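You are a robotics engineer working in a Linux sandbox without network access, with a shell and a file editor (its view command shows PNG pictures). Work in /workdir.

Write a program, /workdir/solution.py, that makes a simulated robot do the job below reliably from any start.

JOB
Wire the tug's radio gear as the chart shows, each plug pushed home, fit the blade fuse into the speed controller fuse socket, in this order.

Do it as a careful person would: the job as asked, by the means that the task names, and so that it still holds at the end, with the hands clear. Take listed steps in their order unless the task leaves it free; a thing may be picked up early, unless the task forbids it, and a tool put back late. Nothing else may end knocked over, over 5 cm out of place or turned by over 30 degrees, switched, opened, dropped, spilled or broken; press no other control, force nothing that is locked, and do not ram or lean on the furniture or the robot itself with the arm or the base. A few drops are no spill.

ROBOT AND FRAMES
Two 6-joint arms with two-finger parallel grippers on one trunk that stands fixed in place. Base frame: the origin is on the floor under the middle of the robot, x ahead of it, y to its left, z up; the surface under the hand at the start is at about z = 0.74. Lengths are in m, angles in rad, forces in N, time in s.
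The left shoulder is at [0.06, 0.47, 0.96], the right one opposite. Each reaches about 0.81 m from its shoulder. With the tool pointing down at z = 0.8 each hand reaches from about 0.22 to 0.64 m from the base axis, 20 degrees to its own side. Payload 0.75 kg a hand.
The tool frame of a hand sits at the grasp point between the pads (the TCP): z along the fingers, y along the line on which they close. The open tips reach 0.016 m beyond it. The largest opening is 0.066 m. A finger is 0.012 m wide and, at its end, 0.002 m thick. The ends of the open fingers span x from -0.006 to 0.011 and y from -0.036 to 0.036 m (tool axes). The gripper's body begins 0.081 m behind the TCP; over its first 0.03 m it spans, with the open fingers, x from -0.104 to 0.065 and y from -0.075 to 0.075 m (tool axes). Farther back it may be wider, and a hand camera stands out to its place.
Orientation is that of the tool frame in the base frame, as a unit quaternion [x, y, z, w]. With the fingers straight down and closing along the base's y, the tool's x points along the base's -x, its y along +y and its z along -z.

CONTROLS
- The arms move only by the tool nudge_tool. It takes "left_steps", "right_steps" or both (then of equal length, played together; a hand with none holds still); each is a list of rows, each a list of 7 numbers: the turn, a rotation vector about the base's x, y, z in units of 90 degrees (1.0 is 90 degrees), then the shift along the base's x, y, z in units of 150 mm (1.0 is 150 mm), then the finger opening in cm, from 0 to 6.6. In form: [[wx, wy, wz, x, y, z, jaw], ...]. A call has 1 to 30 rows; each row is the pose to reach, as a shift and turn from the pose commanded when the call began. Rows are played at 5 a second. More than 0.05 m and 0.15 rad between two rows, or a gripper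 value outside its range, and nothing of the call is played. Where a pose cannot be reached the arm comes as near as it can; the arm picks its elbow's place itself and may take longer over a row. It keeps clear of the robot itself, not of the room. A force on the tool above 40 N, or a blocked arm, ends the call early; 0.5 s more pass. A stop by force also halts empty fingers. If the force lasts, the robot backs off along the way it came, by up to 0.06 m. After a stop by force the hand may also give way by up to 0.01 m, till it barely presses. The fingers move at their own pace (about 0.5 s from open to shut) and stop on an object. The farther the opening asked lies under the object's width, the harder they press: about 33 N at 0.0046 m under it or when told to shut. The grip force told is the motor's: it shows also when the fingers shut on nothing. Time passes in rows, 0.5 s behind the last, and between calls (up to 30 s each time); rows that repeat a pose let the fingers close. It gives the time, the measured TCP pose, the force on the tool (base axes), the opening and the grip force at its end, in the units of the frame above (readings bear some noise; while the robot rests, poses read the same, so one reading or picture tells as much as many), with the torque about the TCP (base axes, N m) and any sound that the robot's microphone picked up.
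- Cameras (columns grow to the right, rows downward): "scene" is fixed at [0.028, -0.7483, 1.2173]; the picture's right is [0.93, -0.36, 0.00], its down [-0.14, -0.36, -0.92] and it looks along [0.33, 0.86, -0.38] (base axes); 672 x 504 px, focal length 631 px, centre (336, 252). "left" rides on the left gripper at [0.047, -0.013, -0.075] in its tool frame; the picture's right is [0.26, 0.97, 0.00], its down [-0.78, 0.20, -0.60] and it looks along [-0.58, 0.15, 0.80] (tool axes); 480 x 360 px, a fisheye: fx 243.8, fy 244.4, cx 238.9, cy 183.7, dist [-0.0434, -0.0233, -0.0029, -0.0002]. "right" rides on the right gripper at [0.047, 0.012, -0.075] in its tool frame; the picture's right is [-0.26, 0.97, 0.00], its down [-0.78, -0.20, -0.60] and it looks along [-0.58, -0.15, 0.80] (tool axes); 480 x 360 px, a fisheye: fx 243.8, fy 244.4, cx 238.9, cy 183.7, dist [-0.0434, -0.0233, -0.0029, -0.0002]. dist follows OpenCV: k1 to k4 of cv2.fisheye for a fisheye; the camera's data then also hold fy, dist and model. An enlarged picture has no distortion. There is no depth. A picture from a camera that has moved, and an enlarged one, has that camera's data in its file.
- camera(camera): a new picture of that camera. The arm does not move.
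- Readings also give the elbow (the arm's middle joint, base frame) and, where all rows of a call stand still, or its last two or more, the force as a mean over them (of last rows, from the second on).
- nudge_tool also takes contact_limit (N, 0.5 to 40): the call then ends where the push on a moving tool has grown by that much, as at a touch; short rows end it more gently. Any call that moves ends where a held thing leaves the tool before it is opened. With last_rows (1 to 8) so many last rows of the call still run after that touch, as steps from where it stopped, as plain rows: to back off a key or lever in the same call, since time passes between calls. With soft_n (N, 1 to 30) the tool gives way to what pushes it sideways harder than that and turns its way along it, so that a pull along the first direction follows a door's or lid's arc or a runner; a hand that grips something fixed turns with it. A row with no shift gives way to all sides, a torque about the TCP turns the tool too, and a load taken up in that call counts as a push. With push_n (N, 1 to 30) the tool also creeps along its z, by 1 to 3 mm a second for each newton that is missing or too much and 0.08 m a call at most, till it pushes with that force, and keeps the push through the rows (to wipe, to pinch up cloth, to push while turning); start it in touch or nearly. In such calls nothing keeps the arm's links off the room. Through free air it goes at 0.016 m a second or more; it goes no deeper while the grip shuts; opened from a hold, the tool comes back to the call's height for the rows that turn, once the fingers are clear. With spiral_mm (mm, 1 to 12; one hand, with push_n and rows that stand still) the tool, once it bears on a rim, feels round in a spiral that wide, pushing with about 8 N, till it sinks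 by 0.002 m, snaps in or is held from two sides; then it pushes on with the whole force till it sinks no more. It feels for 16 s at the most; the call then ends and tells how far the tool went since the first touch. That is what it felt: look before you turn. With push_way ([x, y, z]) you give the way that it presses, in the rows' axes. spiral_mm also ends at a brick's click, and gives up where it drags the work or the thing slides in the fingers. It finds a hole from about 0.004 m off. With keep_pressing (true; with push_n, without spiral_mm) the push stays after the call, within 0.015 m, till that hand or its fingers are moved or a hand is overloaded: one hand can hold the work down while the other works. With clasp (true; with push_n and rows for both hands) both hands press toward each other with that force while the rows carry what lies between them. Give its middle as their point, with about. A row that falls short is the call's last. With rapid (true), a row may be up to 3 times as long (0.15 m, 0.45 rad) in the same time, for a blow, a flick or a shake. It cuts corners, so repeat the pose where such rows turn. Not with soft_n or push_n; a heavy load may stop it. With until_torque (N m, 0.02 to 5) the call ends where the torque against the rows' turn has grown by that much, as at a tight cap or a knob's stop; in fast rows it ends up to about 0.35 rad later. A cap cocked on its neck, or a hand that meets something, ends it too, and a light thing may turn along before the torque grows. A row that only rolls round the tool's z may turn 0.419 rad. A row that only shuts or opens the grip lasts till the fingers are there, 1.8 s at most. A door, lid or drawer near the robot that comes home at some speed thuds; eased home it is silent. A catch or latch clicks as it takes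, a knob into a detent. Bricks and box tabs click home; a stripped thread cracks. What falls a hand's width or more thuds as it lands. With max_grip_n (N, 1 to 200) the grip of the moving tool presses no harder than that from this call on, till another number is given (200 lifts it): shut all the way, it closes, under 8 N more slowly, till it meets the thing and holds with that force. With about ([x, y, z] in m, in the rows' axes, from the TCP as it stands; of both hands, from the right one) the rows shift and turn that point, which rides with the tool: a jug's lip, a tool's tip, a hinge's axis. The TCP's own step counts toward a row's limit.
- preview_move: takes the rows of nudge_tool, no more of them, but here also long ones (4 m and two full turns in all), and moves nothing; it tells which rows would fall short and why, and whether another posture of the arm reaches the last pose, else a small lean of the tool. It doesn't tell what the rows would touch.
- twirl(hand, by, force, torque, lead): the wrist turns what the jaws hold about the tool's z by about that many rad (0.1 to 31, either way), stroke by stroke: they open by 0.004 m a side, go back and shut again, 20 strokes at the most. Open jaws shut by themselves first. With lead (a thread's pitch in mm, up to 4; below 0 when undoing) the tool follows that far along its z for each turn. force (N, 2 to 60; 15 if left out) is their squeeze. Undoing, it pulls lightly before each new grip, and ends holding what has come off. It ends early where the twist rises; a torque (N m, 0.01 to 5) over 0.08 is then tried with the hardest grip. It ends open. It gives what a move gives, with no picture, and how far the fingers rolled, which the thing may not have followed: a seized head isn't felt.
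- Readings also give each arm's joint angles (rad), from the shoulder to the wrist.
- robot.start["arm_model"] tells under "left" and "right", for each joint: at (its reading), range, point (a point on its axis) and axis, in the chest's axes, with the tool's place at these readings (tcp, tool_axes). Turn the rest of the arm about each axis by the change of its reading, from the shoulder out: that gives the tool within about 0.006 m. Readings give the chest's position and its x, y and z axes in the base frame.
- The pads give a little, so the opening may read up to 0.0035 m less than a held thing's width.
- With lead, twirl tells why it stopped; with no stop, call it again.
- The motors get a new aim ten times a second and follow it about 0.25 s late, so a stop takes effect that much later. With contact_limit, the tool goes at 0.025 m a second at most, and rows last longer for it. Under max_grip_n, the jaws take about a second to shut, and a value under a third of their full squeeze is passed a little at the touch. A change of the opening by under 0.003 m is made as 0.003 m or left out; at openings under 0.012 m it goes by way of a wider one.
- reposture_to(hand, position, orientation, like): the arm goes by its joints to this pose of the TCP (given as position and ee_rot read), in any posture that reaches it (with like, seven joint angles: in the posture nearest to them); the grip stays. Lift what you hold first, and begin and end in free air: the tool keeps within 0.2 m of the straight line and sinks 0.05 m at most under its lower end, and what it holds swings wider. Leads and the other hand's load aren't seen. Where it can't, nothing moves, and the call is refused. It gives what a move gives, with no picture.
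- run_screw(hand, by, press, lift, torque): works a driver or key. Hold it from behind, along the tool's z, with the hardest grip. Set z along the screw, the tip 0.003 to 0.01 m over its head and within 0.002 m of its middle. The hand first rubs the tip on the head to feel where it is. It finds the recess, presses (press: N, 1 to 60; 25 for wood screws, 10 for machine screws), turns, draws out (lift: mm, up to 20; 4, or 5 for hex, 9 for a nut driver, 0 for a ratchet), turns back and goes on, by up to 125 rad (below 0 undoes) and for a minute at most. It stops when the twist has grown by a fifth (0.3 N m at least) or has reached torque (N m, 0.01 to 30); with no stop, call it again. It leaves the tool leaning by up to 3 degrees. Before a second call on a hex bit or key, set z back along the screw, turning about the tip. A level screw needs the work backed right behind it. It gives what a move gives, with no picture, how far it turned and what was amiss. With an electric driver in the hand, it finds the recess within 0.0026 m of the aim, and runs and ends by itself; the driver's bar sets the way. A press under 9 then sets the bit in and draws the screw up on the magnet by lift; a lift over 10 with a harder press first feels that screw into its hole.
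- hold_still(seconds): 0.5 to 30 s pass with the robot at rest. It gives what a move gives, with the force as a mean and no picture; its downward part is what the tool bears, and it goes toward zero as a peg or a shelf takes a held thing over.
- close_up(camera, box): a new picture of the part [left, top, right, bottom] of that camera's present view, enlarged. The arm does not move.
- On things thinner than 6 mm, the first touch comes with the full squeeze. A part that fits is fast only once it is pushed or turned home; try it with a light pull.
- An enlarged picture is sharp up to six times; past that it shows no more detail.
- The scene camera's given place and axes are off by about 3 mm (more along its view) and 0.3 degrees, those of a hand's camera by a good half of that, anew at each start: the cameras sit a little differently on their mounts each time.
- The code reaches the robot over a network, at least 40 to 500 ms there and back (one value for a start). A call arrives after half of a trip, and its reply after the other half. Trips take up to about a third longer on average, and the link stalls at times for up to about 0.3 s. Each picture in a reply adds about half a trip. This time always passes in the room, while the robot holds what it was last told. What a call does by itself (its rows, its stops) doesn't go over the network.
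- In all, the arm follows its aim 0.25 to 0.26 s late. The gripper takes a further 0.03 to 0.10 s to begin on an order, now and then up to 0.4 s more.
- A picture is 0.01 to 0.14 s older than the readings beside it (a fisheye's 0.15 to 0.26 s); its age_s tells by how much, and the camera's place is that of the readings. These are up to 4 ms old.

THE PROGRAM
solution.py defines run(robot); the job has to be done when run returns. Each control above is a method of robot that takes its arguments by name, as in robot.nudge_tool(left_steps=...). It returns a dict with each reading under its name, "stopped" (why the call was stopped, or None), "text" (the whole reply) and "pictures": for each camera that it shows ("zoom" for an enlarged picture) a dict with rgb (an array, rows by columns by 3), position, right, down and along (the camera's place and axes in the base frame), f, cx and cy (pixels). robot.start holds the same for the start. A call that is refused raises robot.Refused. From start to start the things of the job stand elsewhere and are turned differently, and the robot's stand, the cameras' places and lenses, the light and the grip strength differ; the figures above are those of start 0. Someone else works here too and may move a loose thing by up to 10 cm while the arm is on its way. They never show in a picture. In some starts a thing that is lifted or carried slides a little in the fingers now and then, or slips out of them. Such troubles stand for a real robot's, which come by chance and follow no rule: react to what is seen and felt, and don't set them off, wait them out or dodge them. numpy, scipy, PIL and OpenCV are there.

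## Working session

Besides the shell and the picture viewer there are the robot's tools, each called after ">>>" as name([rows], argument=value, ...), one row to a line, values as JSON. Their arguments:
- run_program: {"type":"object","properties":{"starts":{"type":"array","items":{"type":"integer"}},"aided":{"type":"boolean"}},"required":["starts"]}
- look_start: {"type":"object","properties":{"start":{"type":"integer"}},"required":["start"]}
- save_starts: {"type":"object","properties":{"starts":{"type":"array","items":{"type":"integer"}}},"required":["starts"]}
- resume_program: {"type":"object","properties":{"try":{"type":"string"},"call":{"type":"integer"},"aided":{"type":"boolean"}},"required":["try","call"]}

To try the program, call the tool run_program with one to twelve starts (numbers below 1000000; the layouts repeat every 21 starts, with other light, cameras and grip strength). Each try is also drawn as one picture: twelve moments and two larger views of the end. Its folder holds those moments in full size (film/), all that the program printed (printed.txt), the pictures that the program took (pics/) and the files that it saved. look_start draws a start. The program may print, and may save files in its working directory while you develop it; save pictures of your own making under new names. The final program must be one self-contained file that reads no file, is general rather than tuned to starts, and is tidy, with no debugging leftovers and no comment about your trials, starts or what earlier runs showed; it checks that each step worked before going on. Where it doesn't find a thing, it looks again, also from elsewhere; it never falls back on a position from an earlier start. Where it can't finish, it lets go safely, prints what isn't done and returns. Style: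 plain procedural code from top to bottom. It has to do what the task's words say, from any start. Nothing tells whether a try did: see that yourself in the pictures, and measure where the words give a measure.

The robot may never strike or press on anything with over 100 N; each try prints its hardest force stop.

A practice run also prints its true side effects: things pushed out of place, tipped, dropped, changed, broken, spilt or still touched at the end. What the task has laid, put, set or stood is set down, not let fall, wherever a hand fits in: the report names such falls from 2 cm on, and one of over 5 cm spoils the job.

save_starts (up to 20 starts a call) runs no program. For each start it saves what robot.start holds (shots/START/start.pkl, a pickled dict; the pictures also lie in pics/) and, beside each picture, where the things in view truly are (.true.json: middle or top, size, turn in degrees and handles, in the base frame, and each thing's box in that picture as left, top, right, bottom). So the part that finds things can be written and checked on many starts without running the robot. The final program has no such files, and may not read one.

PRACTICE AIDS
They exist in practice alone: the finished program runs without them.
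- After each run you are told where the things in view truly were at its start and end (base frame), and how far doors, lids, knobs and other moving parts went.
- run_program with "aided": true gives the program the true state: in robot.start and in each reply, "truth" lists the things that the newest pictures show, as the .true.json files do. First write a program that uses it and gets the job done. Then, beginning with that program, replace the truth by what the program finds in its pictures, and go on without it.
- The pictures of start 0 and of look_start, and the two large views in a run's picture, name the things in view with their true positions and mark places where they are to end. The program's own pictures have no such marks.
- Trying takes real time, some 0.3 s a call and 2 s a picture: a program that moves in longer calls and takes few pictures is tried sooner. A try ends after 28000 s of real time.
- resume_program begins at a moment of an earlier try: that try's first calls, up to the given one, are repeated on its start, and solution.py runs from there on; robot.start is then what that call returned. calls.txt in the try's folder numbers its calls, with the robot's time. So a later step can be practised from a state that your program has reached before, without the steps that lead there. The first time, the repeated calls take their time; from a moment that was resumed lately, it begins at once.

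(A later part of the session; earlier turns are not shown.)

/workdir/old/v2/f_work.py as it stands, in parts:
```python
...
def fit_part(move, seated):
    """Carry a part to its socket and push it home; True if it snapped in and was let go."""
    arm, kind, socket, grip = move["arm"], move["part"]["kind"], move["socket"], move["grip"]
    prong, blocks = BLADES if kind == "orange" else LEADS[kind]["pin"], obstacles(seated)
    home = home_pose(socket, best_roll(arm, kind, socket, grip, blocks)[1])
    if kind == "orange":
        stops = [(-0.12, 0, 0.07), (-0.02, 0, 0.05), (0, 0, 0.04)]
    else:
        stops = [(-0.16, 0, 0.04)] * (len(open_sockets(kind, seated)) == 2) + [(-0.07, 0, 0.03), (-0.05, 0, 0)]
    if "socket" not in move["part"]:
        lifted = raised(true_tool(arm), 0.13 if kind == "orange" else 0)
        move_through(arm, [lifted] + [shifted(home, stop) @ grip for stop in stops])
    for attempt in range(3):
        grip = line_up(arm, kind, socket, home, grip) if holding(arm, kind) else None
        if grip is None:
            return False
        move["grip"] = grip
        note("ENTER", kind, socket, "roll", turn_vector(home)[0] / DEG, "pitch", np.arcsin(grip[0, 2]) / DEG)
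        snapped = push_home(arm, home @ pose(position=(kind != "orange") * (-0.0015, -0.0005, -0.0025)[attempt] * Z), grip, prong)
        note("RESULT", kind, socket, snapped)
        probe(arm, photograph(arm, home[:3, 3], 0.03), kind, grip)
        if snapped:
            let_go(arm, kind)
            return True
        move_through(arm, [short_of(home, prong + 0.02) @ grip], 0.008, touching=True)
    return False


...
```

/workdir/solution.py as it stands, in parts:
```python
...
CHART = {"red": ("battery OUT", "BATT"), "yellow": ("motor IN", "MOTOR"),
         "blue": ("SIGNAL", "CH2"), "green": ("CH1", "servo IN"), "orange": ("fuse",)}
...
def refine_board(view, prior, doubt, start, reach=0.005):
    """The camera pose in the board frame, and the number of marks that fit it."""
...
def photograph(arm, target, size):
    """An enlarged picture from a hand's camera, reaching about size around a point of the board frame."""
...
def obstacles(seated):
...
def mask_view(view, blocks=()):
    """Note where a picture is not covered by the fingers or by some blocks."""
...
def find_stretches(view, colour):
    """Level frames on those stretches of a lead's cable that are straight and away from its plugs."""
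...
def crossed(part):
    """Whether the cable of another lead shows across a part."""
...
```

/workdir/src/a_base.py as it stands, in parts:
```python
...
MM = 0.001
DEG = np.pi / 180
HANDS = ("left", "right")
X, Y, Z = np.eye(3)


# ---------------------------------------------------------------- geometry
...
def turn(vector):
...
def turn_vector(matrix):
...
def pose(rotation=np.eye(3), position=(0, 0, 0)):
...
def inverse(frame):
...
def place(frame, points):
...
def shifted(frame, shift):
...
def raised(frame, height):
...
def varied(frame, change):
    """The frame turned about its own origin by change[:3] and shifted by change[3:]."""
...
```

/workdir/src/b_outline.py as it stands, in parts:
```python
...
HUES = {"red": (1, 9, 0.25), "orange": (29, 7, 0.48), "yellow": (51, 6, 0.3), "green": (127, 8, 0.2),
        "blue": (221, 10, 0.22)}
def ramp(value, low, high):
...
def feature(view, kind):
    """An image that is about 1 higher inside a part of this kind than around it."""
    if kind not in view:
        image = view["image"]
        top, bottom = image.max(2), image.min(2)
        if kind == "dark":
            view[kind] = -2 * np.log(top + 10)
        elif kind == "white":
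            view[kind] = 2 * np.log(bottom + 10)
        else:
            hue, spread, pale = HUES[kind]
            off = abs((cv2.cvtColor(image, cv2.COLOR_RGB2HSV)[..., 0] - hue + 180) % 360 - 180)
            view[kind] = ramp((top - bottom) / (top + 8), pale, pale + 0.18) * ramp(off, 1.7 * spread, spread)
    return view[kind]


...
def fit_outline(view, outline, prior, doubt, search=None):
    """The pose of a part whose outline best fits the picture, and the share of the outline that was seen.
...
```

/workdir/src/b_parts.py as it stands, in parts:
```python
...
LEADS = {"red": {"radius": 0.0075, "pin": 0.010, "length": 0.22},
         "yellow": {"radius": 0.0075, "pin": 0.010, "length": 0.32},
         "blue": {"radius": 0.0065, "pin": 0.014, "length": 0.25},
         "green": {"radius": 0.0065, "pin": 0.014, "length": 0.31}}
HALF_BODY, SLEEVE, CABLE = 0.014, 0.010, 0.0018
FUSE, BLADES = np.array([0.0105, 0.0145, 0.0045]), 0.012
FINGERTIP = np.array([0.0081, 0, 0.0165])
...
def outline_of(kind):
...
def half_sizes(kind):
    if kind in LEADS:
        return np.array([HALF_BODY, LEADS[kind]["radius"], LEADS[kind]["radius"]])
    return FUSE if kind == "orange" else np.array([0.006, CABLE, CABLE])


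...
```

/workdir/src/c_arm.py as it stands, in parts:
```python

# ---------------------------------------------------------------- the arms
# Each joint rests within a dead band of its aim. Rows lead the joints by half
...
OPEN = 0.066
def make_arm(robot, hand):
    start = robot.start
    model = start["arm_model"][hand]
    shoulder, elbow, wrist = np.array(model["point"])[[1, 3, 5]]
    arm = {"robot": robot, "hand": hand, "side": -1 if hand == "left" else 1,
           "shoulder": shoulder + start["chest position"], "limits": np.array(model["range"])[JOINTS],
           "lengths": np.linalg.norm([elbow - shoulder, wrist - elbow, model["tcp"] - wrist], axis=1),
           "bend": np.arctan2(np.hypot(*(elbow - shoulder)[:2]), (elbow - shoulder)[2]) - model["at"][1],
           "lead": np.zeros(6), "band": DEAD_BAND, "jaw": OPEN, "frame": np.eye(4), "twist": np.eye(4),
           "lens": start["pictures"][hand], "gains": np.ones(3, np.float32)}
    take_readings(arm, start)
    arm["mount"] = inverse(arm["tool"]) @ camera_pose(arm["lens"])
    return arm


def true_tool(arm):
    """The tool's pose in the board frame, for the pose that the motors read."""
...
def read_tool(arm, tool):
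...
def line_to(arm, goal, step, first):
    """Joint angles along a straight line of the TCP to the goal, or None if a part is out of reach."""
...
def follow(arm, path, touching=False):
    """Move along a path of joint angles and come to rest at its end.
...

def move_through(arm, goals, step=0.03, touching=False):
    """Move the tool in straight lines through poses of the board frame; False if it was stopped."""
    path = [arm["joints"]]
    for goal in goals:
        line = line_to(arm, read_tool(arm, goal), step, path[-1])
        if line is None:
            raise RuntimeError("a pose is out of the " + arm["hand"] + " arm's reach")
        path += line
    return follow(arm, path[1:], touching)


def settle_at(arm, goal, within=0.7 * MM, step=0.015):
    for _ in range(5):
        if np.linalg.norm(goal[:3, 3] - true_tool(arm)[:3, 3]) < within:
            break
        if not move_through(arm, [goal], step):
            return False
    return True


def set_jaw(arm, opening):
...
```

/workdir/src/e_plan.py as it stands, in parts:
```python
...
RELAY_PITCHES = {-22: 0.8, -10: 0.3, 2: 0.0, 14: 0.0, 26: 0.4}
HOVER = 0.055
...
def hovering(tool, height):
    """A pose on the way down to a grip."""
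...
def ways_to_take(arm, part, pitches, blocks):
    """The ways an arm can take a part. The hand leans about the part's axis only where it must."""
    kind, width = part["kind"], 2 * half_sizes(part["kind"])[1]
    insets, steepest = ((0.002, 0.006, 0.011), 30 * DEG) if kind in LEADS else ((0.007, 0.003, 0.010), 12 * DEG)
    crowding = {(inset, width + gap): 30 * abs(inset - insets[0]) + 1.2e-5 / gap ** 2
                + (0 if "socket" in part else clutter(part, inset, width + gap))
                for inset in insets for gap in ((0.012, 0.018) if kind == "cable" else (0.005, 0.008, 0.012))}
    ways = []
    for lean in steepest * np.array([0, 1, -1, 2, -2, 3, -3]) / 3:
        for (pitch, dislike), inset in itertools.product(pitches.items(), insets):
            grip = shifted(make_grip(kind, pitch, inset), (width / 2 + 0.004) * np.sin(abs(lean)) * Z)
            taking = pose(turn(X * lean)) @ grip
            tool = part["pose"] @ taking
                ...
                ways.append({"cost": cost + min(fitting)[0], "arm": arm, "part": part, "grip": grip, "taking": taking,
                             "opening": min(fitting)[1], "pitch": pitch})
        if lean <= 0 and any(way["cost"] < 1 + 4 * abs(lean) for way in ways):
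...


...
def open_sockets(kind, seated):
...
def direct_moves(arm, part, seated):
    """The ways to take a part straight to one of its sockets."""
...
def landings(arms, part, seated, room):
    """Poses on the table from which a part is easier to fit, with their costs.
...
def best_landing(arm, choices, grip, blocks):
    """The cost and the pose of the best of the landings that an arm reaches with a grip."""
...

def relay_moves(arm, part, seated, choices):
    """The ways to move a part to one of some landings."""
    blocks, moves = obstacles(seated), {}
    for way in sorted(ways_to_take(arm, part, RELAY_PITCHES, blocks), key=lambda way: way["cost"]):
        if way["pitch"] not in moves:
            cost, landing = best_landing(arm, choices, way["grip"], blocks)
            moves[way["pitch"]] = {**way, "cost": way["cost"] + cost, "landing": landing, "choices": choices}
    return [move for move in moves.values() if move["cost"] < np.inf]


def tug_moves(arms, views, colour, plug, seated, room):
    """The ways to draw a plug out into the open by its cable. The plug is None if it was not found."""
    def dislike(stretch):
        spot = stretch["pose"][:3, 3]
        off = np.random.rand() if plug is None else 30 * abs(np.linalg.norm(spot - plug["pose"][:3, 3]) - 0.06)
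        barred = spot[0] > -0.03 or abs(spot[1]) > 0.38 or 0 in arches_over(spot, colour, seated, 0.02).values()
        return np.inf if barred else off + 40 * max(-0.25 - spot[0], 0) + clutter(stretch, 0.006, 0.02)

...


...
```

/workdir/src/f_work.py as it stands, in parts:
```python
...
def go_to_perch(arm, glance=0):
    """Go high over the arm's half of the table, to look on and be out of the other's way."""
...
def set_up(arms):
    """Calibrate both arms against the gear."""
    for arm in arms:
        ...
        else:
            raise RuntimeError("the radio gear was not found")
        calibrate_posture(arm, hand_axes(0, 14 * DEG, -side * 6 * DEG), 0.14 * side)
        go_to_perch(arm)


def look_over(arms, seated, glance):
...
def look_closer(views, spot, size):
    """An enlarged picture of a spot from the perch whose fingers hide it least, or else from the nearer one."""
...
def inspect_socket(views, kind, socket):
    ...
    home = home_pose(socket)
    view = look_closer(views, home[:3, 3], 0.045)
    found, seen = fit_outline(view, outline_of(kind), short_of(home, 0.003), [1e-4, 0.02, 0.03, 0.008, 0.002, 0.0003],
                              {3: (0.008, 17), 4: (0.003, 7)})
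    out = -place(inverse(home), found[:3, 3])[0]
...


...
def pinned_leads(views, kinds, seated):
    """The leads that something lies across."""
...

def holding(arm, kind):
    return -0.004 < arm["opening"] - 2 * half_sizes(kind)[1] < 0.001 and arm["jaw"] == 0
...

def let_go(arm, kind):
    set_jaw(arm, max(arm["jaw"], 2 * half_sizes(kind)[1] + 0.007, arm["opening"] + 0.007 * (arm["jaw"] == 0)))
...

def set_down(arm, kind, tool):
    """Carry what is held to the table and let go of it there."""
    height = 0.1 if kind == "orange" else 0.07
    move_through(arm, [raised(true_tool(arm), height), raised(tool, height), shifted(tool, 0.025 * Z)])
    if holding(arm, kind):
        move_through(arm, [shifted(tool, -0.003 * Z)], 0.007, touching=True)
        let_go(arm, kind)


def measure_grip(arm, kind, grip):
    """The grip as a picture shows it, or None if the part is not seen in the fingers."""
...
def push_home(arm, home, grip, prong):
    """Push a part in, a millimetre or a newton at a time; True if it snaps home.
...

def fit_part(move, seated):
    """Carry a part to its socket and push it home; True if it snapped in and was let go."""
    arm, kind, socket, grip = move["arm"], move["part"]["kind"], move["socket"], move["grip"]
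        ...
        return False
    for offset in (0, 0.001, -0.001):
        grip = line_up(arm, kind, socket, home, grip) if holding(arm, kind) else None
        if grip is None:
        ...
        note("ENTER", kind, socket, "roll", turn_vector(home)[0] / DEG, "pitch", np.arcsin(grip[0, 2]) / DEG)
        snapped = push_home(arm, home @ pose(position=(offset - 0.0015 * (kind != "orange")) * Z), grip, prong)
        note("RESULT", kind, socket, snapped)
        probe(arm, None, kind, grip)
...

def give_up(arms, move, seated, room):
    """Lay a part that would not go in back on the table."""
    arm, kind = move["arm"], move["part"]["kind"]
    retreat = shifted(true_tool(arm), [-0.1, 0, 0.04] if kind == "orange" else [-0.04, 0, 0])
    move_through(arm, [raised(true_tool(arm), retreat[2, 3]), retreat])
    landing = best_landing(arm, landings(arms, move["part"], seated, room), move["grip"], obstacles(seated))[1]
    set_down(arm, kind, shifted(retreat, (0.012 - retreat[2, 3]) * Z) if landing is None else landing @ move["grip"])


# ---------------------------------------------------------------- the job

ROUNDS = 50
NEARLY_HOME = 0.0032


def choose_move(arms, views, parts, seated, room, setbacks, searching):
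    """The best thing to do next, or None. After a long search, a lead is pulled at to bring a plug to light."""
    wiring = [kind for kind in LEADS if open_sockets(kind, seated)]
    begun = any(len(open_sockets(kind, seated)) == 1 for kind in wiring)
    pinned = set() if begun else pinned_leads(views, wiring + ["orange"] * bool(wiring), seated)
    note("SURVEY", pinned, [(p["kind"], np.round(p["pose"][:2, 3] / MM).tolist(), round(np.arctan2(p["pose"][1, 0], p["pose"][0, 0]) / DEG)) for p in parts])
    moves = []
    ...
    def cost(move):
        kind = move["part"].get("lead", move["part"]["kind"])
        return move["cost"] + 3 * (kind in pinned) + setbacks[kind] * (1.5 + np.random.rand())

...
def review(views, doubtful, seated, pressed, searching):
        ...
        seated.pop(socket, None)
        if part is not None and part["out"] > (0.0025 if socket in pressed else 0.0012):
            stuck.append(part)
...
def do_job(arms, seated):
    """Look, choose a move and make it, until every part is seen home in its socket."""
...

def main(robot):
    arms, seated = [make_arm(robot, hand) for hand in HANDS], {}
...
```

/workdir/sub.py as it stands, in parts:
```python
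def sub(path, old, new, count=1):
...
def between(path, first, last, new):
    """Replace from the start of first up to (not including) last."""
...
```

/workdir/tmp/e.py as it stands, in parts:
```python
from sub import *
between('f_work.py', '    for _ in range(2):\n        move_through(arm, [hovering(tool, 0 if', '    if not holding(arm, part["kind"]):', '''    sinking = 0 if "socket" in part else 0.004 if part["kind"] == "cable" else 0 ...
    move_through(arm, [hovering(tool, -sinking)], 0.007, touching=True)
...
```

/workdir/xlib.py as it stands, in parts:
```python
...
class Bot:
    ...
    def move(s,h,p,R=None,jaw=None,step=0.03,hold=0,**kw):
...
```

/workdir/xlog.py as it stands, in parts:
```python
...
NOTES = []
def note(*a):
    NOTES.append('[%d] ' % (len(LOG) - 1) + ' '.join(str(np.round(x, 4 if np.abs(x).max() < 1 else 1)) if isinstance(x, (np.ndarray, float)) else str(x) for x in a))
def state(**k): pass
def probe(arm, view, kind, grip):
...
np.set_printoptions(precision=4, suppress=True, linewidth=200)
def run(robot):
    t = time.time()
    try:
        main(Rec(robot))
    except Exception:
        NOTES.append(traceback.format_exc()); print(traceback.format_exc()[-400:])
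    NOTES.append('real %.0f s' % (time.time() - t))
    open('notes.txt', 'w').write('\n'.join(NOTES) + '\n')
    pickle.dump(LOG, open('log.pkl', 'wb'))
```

```bash
cd /workdir; mkdir -p old/v3; cp src/*.py old/v3/; python3 - <<'E'
from sub import *
# colours
sub('b_outline.py','''            hue, spread, pale = HUES[kind]
''','''            hue, spread, pale = HUES[kind]
            if kind == "orange":  # Overexposed, it turns paler and toward yellow.
                burnt = ramp(view["rgb"][..., 0].astype(np.float32), 240, 252)
                hue, pale = hue + 5 * burnt, pale - 0.12 * burnt
''')
# the fuse taken across its blades
sub('b_parts.py','''    if kind in LEADS:
        return np.array([HALF_BODY, LEADS[kind]["radius"], LEADS[kind]["radius"]])
    return FUSE if kind == "orange" else np.array([0.006, CABLE, CABLE])
''','''    """Half the length, width and height of what the fingers take."""
    if kind in LEADS:
        return np.array([HALF_BODY, LEADS[kind]["radius"], LEADS[kind]["radius"]])
    return {"orange": FUSE, "fuse sideways": FUSE[[1, 0, 2]] + BLADES / 2 * Y, "cable": np.array([0.006, CABLE, CABLE])}[kind]
''')
sub('e_plan.py','''    insets, steepest = ((0.002, 0.006, 0.011), 30 * DEG) if kind in LEADS else ((0.007, 0.003, 0.010), 12 * DEG)
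''','''    insets = (0.002, 0.006, 0.011) if kind in LEADS else (0.002,) if kind == "fuse sideways" else (0.007, 0.003, 0.010)
    steepest = (30 if kind in LEADS else 12) * DEG
''')
sub('e_plan.py','''"opening": min(fitting)[1], "pitch": pitch})''','''"width": width, "opening": min(fitting)[1], "pitch": pitch})''')
between('e_plan.py','def relay_moves','def tug_moves','''def relay_moves(arm, part, seated, choices):
    """The ways to move a part to one of some landings. The fuse can also be taken by its top and a blade's tip."""
    blocks, moves = obstacles(seated), {}
    ways = ways_to_take(arm, part, RELAY_PITCHES, blocks)
    for side in (-1, 1) if part["kind"] == "orange" else []:
        frame = pose(turn(Z * side * np.pi / 2), BLADES / 2 * X)
        sideways = {**part, "kind": "fuse sideways", "pose": part["pose"] @ frame}
        ways += [{**way, "part": part, "cost": way["cost"] + 3, "grip": frame @ way["grip"], "taking": frame @ way["taking"]}
                 for way in ways_to_take(arm, sideways, RELAY_PITCHES, blocks)]
    for way in sorted(ways, key=lambda way: way["cost"]):
        if (way["pitch"], way["width"]) not in moves:
            cost, landing = best_landing(arm, choices, way["grip"], blocks)
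            moves[way["pitch"], way["width"]] = {**way, "cost": way["cost"] + cost, "landing": landing, "choices": choices}
    return [move for move in moves.values() if move["cost"] < np.inf]


''')
sub('e_plan.py','np.random.rand() if plug','CHANCE.random() if plug')
sub('a_base.py','X, Y, Z = np.eye(3)\n','X, Y, Z = np.eye(3)\nCHANCE = np.random.default_rng(0)\n')
# moves
between('c_arm.py','def move_through','def settle_at','''def move_through(arm, goals, step=0.03, touching=False):
    """Move the tool in straight lines through poses of the board frame, leaving out any that it cannot reach.

    False if it cannot reach the last one, or was stopped.
    """
    path = [arm["joints"]]
    for goal in goals:
        line = line_to(arm, read_tool(arm, goal), step, path[-1])
        note("UNREACHABLE" if line is None else "", goal[:3, 3])
        path += line or []
    return line is not None and follow(arm, path[1:], touching)


''')
sub('c_arm.py','''"jaw": OPEN, "frame"''','''"jaw": OPEN, "width": OPEN, "frame"''')
# inspection
sub('f_work.py','''    view = look_closer(views, home[:3, 3], 0.045)
''','''    view = look_closer(views, home[:3, 3], 0.045)
    view["pose"] = refine_board(view, view["pose"], (0.3 * DEG, 0.0005), view["pose"])[0]
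''')
between('f_work.py','def holding','def measure_grip','''def holding(arm):
    return arm["jaw"] == 0 and -0.004 < arm["opening"] - arm["width"] < 0.001


def look_again(arm, part, seated, reach, tilt):
    """The part as the hand's camera sees it now, or None if it is not within reach of where it was."""
    view = photograph(arm, part["pose"][:3, 3], 0.024 + 1.25 * reach)
    if "socket" not in part:
        mask_view(view, obstacles(seated))
    if part["kind"] == "cable":
        frames = [frame @ pose(turn(Z * np.pi * (frame[:3, 0] @ part["pose"][:3, 0] < 0))) for frame in find_stretches(view, part["lead"])]
        found = min(frames, key=lambda frame: np.linalg.norm((frame - part["pose"])[:3, 3]), default=None)
        near = found is not None and np.linalg.norm((found - part["pose"])[:3, 3]) < reach + 0.006
        return {**part, "pose": found, "view": view} if near else None
    rocking, count = 0.06 if part["kind"] == "orange" else 1e-4, 2 * int(4 + reach / 0.004) + 1
    found, seen = fit_outline(view, outline_of(part["kind"]), part["pose"], [rocking, 0.08, 0.3, 0.01, 0.01, 0.003],
                              {1: (tilt, 3), 2: (0.16, 5), 3: (reach, count), 4: (reach, count)})
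    note("again", (inverse(part["pose"]) @ found)[:3, 3] / MM, turn_vector(inverse(part["pose"]) @ found) / DEG, found[2, 3], seen)
    return {**part, "pose": found, "view": view} if seen > (0.35 if "socket" in part else 0.5) else None


def take_hold(move, seated, setbacks):
    """Take a part with the best grip that a close look allows; True if it is in the fingers."""
    arm, part = move["arm"], move["part"]
    arm["glance"] = None
    hover = hovering(part["pose"] @ move["taking"], HOVER)
    if not move_through(arm, [shifted(hover, 0.04 * Z), hover], 0.04):
        return False
    part = look_again(arm, part, seated, *((0.012, 0.1) if "socket" in part else (0.024, 0.3)))
    if part is None or part["kind"] in LEADS and "socket" not in part and setbacks < 4 and crossed(part):
        note("NOT TAKEN", "gone" if part is None else "crossed")
        return False
    moves = relay_moves(arm, part, seated, move["choices"]) if "landing" in move else direct_moves(arm, part, seated)
    moves = [other for other in moves if other.get("socket") == move.get("socket")]
    if not moves:
        note("NOT TAKEN", "no way")
        return False
    move.update(min(moves, key=lambda other: other["cost"] + min(setbacks, 1.5) * CHANCE.random()))
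    note("grip", move["cost"], "pitch", move["pitch"], "inset", (place(move["grip"], FINGERTIP)[0] + half_sizes(part["kind"])[0]) / MM, "open", move["opening"], "width", move["width"], "lean", np.linalg.norm(turn_vector(move["taking"] @ inverse(move["grip"]))) / DEG)
    arm["jaw"], arm["width"] = move["opening"], move["width"]
    move_through(arm, [hovering(part["pose"] @ move["taking"], height) for height in (HOVER, 0.021)], 0.02)
    part = look_again(arm, part, seated, 0.006, 0.1)
    if part is None:
        note("NOT TAKEN", "gone")
        return False
    tool = part["pose"] @ move["taking"]
    settle_at(arm, hovering(tool, 0.021), 0.002)
    sinking = 0 if "socket" in part else 0.004 if part["kind"] == "cable" else 0.0015
    move_through(arm, [hovering(tool, -sinking)], 0.007, touching=True)
    note("down", (inverse(tool) @ true_tool(arm))[:3, 3] / MM)
    if true_tool(arm)[2, 3] < tool[2, 3] + 0.007:
        set_jaw(arm, 0)
        note("shut", arm["opening"])
    if not holding(arm):
        note("NOT TAKEN", "no hold")
        let_go(arm)
    return holding(arm)


def let_go(arm):
    set_jaw(arm, min(arm["jaw"] or max(arm["width"], arm["opening"]) + 0.007, OPEN))
    move_through(arm, [hovering(true_tool(arm), 0.035)], 0.012)


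def lower(arm, tool):
    """Lower what is held to a pose on the table, and let go of it if it got there."""
    move_through(arm, [shifted(tool, -0.003 * Z)], 0.007, touching=True)
    if true_tool(arm)[2, 3] < tool[2, 3] + 0.015:
        let_go(arm)


def set_down(arm, kind, tool):
    """Carry what is held to a pose on the table and leave it there."""
    height = 0.1 if kind == "orange" else 0.07
    if move_through(arm, [raised(true_tool(arm), height), raised(tool, height), shifted(tool, 0.025 * Z)]) and holding(arm):
        lower(arm, tool)


''')
s=open('src/f_work.py').read().replace('holding(arm, kind)','holding(arm)').replace('let_go(arm, kind)','let_go(arm)'); open('src/f_work.py','w').write(s)
sub('f_work.py','''    for offset in (0, 0.001, -0.001):
''','''    for attempt in range(3):
''')
sub('f_work.py','''        snapped = push_home(arm, home @ pose(position=(offset - 0.0015 * (kind != "orange")) * Z), grip, prong)
''','''        aim = (0.0007 if kind == "orange" else -0.0015) * Z + min(attempt + setbacks, 3) * CHANCE.uniform(-0.6, 0.6, 3) * [0, MM, MM]
        snapped = push_home(arm, home @ pose(position=aim), grip, prong)
''')
sub('f_work.py','''def fit_part(move, seated):
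    """Carry a part to its socket and push it home; True if it snapped in and was let go."""''','''def fit_part(move, seated, setbacks):
    """Carry a part to its socket and push it home; True if it snapped in and was let go.

    After a miss, the aim is varied.
    """''')
sub('f_work.py','fit_part(move, seated)\n','fit_part(move, seated, setbacks)\n')
between('f_work.py','def give_up','# ------','''def give_up(arms, move, seated, room):
    """Lay a part that is still in the fingers back on the table: in a good place, or else clear of the gear."""
    arm, part, kind = move["arm"], move["part"], move["part"]["kind"]
    here = true_tool(arm)
    retreat = shifted(here, [min(-0.07 - here[0, 3], 0), 0, 0.04 * (kind == "orange")])
    move_through(arm, [raised(here, retreat[2, 3]), retreat])
    landing = best_landing(arm, landings(arms, part, seated, room), move["grip"], obstacles(seated))[1]
    if landing is not None and holding(arm):
        set_down(arm, kind, landing @ move["grip"])
    if holding(arm):
        put_down_here(arm)


def put_down_here(arm):
    """Lower what is held until the table or a taut cable stops it, and let go."""
    here = true_tool(arm)
    move_through(arm, [shifted(here, (0.012 - here[2, 3]) * Z)], 0.007, touching=True)
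    let_go(arm)


''')
between('f_work.py','def lower(','def measure_grip','''def set_down(arm, kind, tool):
    """Carry what is held to a pose on the table, and let go of it if it gets there."""
    height = 0.1 if kind == "orange" else 0.07
    if move_through(arm, [raised(true_tool(arm), height), raised(tool, height), shifted(tool, 0.025 * Z)]) and holding(arm):
        move_through(arm, [shifted(tool, -0.003 * Z)], 0.007, touching=True)
        if true_tool(arm)[2, 3] < tool[2, 3] + 0.015:
            let_go(arm)


''')
sub('f_work.py','''    begun = any(len(open_sockets(kind, seated)) == 1 for kind in wiring)
    pinned = set() if begun else pinned_leads(views, wiring + ["orange"] * bool(wiring), seated)
''','''    pinned = pinned_leads(views, wiring + ["orange"] * bool(wiring), seated)
''')
sub('f_work.py','''    """The best thing to do next, or None. After a long search, a lead is pulled at to bring a plug to light."""''','''    """The best thing to do next, or None.

    The uppermost lead goes first, so that no two wind round each other. After a long search, a lead is pulled at to
    bring a plug to light.
    """''')
sub('f_work.py','''        kind = move["part"].get("lead", move["part"]["kind"])
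        return move["cost"] + 3 * (kind in pinned) + setbacks[kind] * (1.5 + np.random.rand())''','''        part = move["part"]
        kind = part.get("lead", part["kind"])
        winding = 0 if kind not in pinned or "socket" in part else 6 if "lead" in part else 14
        return move["cost"] + winding + setbacks[kind] * (1.5 + CHANCE.random())''')
sub('f_work.py','''        if part is not None and part["out"] > (0.0025 if socket in pressed else 0.0012):''','''        if part is not None and part["out"] > (0.0025 if socket in pressed else 0.0015 if "fuse" in seated else 0.001):''')
between('f_work.py','def main',None,'''def run(robot):
    arms, seated = [make_arm(robot, hand) for hand in HANDS], {}
    try:
        if set_up(arms):
            do_job(arms, seated)
        else:
            print("The radio gear was not found.")
    except robot.Refused as refusal:
        print("A call was refused:", refusal)
    for arm in arms:
        if holding(arm):
            put_down_here(arm)
        if arm["calibrated"]:
            go_to_perch(arm)
    note("SEATED", len(seated), seated)
    undone = [socket for sockets in CHART.values() for socket in sockets if socket not in seated]
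    print("Not done: " + ", ".join(undone) if undone else "All eight plugs and the fuse are home.")
''')
sub('f_work.py','''    """Calibrate both arms against the gear."""''','''    """Calibrate both arms against the gear; False if one of them does not find it."""''')
sub('f_work.py','''            raise RuntimeError("the radio gear was not found")
''','''            return False
        arm["calibrated"] = True
''')
sub('f_work.py','''0.14 * side)
        go_to_perch(arm)
''','''0.14 * side)
        go_to_perch(arm)
    return True
''')
sub('c_arm.py','''"gains": np.ones(3, np.float32)}''','''"gains": np.ones(3, np.float32), "calibrated": False}''')
E
python3 - <<'E'
s=open('/workdir/xlog.py').read()
s=s.replace("def run(robot):\n    t = time.time()","main = run\ndef run(robot):\n    t = time.time()")
s=s.replace("def note(*a):\n","def note(*a):\n    if a[0] == '': return\n")
open('/workdir/xlog.py','w').write(s)
E
cat > final.py <<'E'
"""Build the final solution.py from src: the notes and probes are left out."""
import glob, re, ast
text = "".join(open(f).read() for f in sorted(glob.glob('/workdir/src/*.py')))
text = "\n".join(l for l in text.split("\n") if not re.match(r"\s*(note|probe)\(", l))
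ast.parse(text)
open('/workdir/solution.py', 'w').write(text)
tree = ast.parse(text)
defined = {n.name for n in tree.body if isinstance(n, ast.FunctionDef)} | {t.id for n in tree.body if isinstance(n, ast.Assign) for x in n.targets for t in ast.walk(x) if isinstance(t, ast.Name)}
used = {n.id for n in ast.walk(tree) if isinstance(n, ast.Name) and isinstance(n.ctx, ast.Load)}
print(len(text.split("\n")), "lines; unused:", defined - used, "; longest", max(map(len, text.split("\n"))))
import builtins, symtable
def walk(t):
    for s in t.get_symbols():
        if s.is_global() and s.is_referenced() and s.get_name() not in defined and not hasattr(builtins, s.get_name()) and s.get_name() not in ('np','cv2','itertools','Image','ImageDraw','ImageFont','least_squares','Rotation'):
            print("UNDEFINED", s.get_name(), "in", t.get_name())
        if t.get_type().name.lower() == 'function' and s.is_local() and not s.is_referenced() and not s.is_free() and s.get_name() != '_' and not any(s.get_name() in [q.get_name() for q in c.get_symbols()] for c in t.get_children()):
            print("unused local", s.get_name(), "in", t.get_name())
    for c in t.get_children(): walk(c)
walk(symtable.symtable(text, 's', 'exec'))
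E
python3 final.py; echo "ROUNDS = 26" > x7.py; ./mk x7.py; grep -n '"' src/f_work.py | grep -n "kind)" | head -0; sed -i 's/grip .\* lean 0.0/grip .* width 0.0\\(1\\|29\\|03\\).* lean 0.0/' ev; cat ev
```

```text
1606 lines; unused: {'wrap', 'rays'} ; longest 139
UNDEFINED x in top
UNDEFINED y in top
unused local .0 in genexpr
unused local white in refine_board
unused local radius in refine_board
unused local kind in line_marks
unused local outward in line_marks
unused local view in project_marks
unused local frames in project_marks
unused local .0 in genexpr
unused local kind in arc_marks
unused local x in arc_marks
unused local radius in arc_marks
unused local outward in arc_marks
unused local eye in label_outline
unused local opening in finger_corners
unused local heights in finger_corners
unused local side in finger_corners
unused local eye in lambda
unused local .0 in genexpr
unused local .0 in genexpr
unused local view in blobs
unused local height in blobs
unused local labels in blobs
unused local x in cable_side
unused local .0 in genexpr
unused local y in blade_contrast
unused local side in blade_contrast
unused local dx in blade_contrast
unused local middle in find_fuses
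unused local angle in find_fuses
unused local view in colour_maps
unused local .0 in genexpr
unused local labels in meeting_places
unused local .0 in genexpr
unused local .0 in genexpr
unused local kinds in take_stock
unused local .0 in genexpr
unused local blocks in ways_to_take
unused local .0 in genexpr
unused local seated in open_sockets
unused local .0 in genexpr
unused local .0 in genexpr
unused local .0 in genexpr
unused local choices in tug_moves
unused local .0 in genexpr
unused local choices in plug_moves
unused local .0 in genexpr
unused local .0 in genexpr
unused local .0 in genexpr
unused local choices in fuse_moves
unused local .0 in genexpr
unused local seated in loose_parts
unused local .0 in genexpr
unused local .0 in genexpr
unused local arm in jacobian
unused local joints in jacobian
unused local way in press
#!/bin/bash
# short event list of a run
grep -v "land \|  push \|held \|  socket \|truth-est\|^\[[0-9]*\]     \[" /workdir/runs/$1/notes.txt | grep -v "SURVEY\|again\|down \|shut \|fuses\|ENTER\|heard: snap'\]$\|calib .* True\|grip .* width 0.0\(1\|29\|03\).* lean 0.0\|RESULT .* True\|inspect .* -\?0\.[0-9] \(0\.[5-9]\|1\)" | cut -c1-${2:-110}
```

```bash
cd /workdir && ls && wc -l src/*.py && cat mk x7.py && head -c 600 solution.py
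```

```text
build.sh
dev.py
ev
final.py
geo1.py
geo2.py
geo3.py
geo4.py
geo5.py
hand.py
last
mk
mont.py
old
pics
pushes.py
py
rp.py
runs
shots
show.py
solution.py
src
start0
sub.py
surv.py
t1.py
t10.py
t11.py
t12.py
t13.py
t14.py
t15.py
t16.py
t17.py
t18.py
t19.py
t2.py
t20.py
t21.py
t22.py
t23.py
t3.py
t4.py
t5.py
t6.py
t7.py
t8.py
t9.py
tmp
x1.py
x10.py
x11.py
x12.py
x2.py
x3.py
x4.py
x5.py
x6.py
x7.py
x8.py
x9.py
xcommon.py
xcont.py
xlib.py
xlog.py
xres.py
  118 src/a_base.py
  146 src/b_board.py
  119 src/b_outline.py
  125 src/b_parts.py
  165 src/c_arm.py
  235 src/d_sight.py
  251 src/e_plan.py
  471 src/f_work.py
 1630 total
#!/bin/bash
cd /workdir; cat xcommon.py "$@" > tmp/x.py; ./build.sh tmp/x.py
ROUNDS = 26
import itertools

import cv2
import numpy as np
from PIL import Image, ImageDraw, ImageFont
from scipy.optimize import least_squares
from scipy.spatial.transform import Rotation

MM = 0.001
DEG = np.pi / 180
HANDS = ("left", "right")
X, Y, Z = np.eye(3)
CHANCE = np.random.default_rng(0)


# ---------------------------------------------------------------- geometry

def unit(v):
    v = np.asarray(v, float)
    return v / np.linalg.norm(v, axis=-1, keepdims=True)


def turn(vector):
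    return Rotation.from_rotvec(np.array(vector, float)).as_matrix()


def turn_vector(matrix):
    return Rotatio
```

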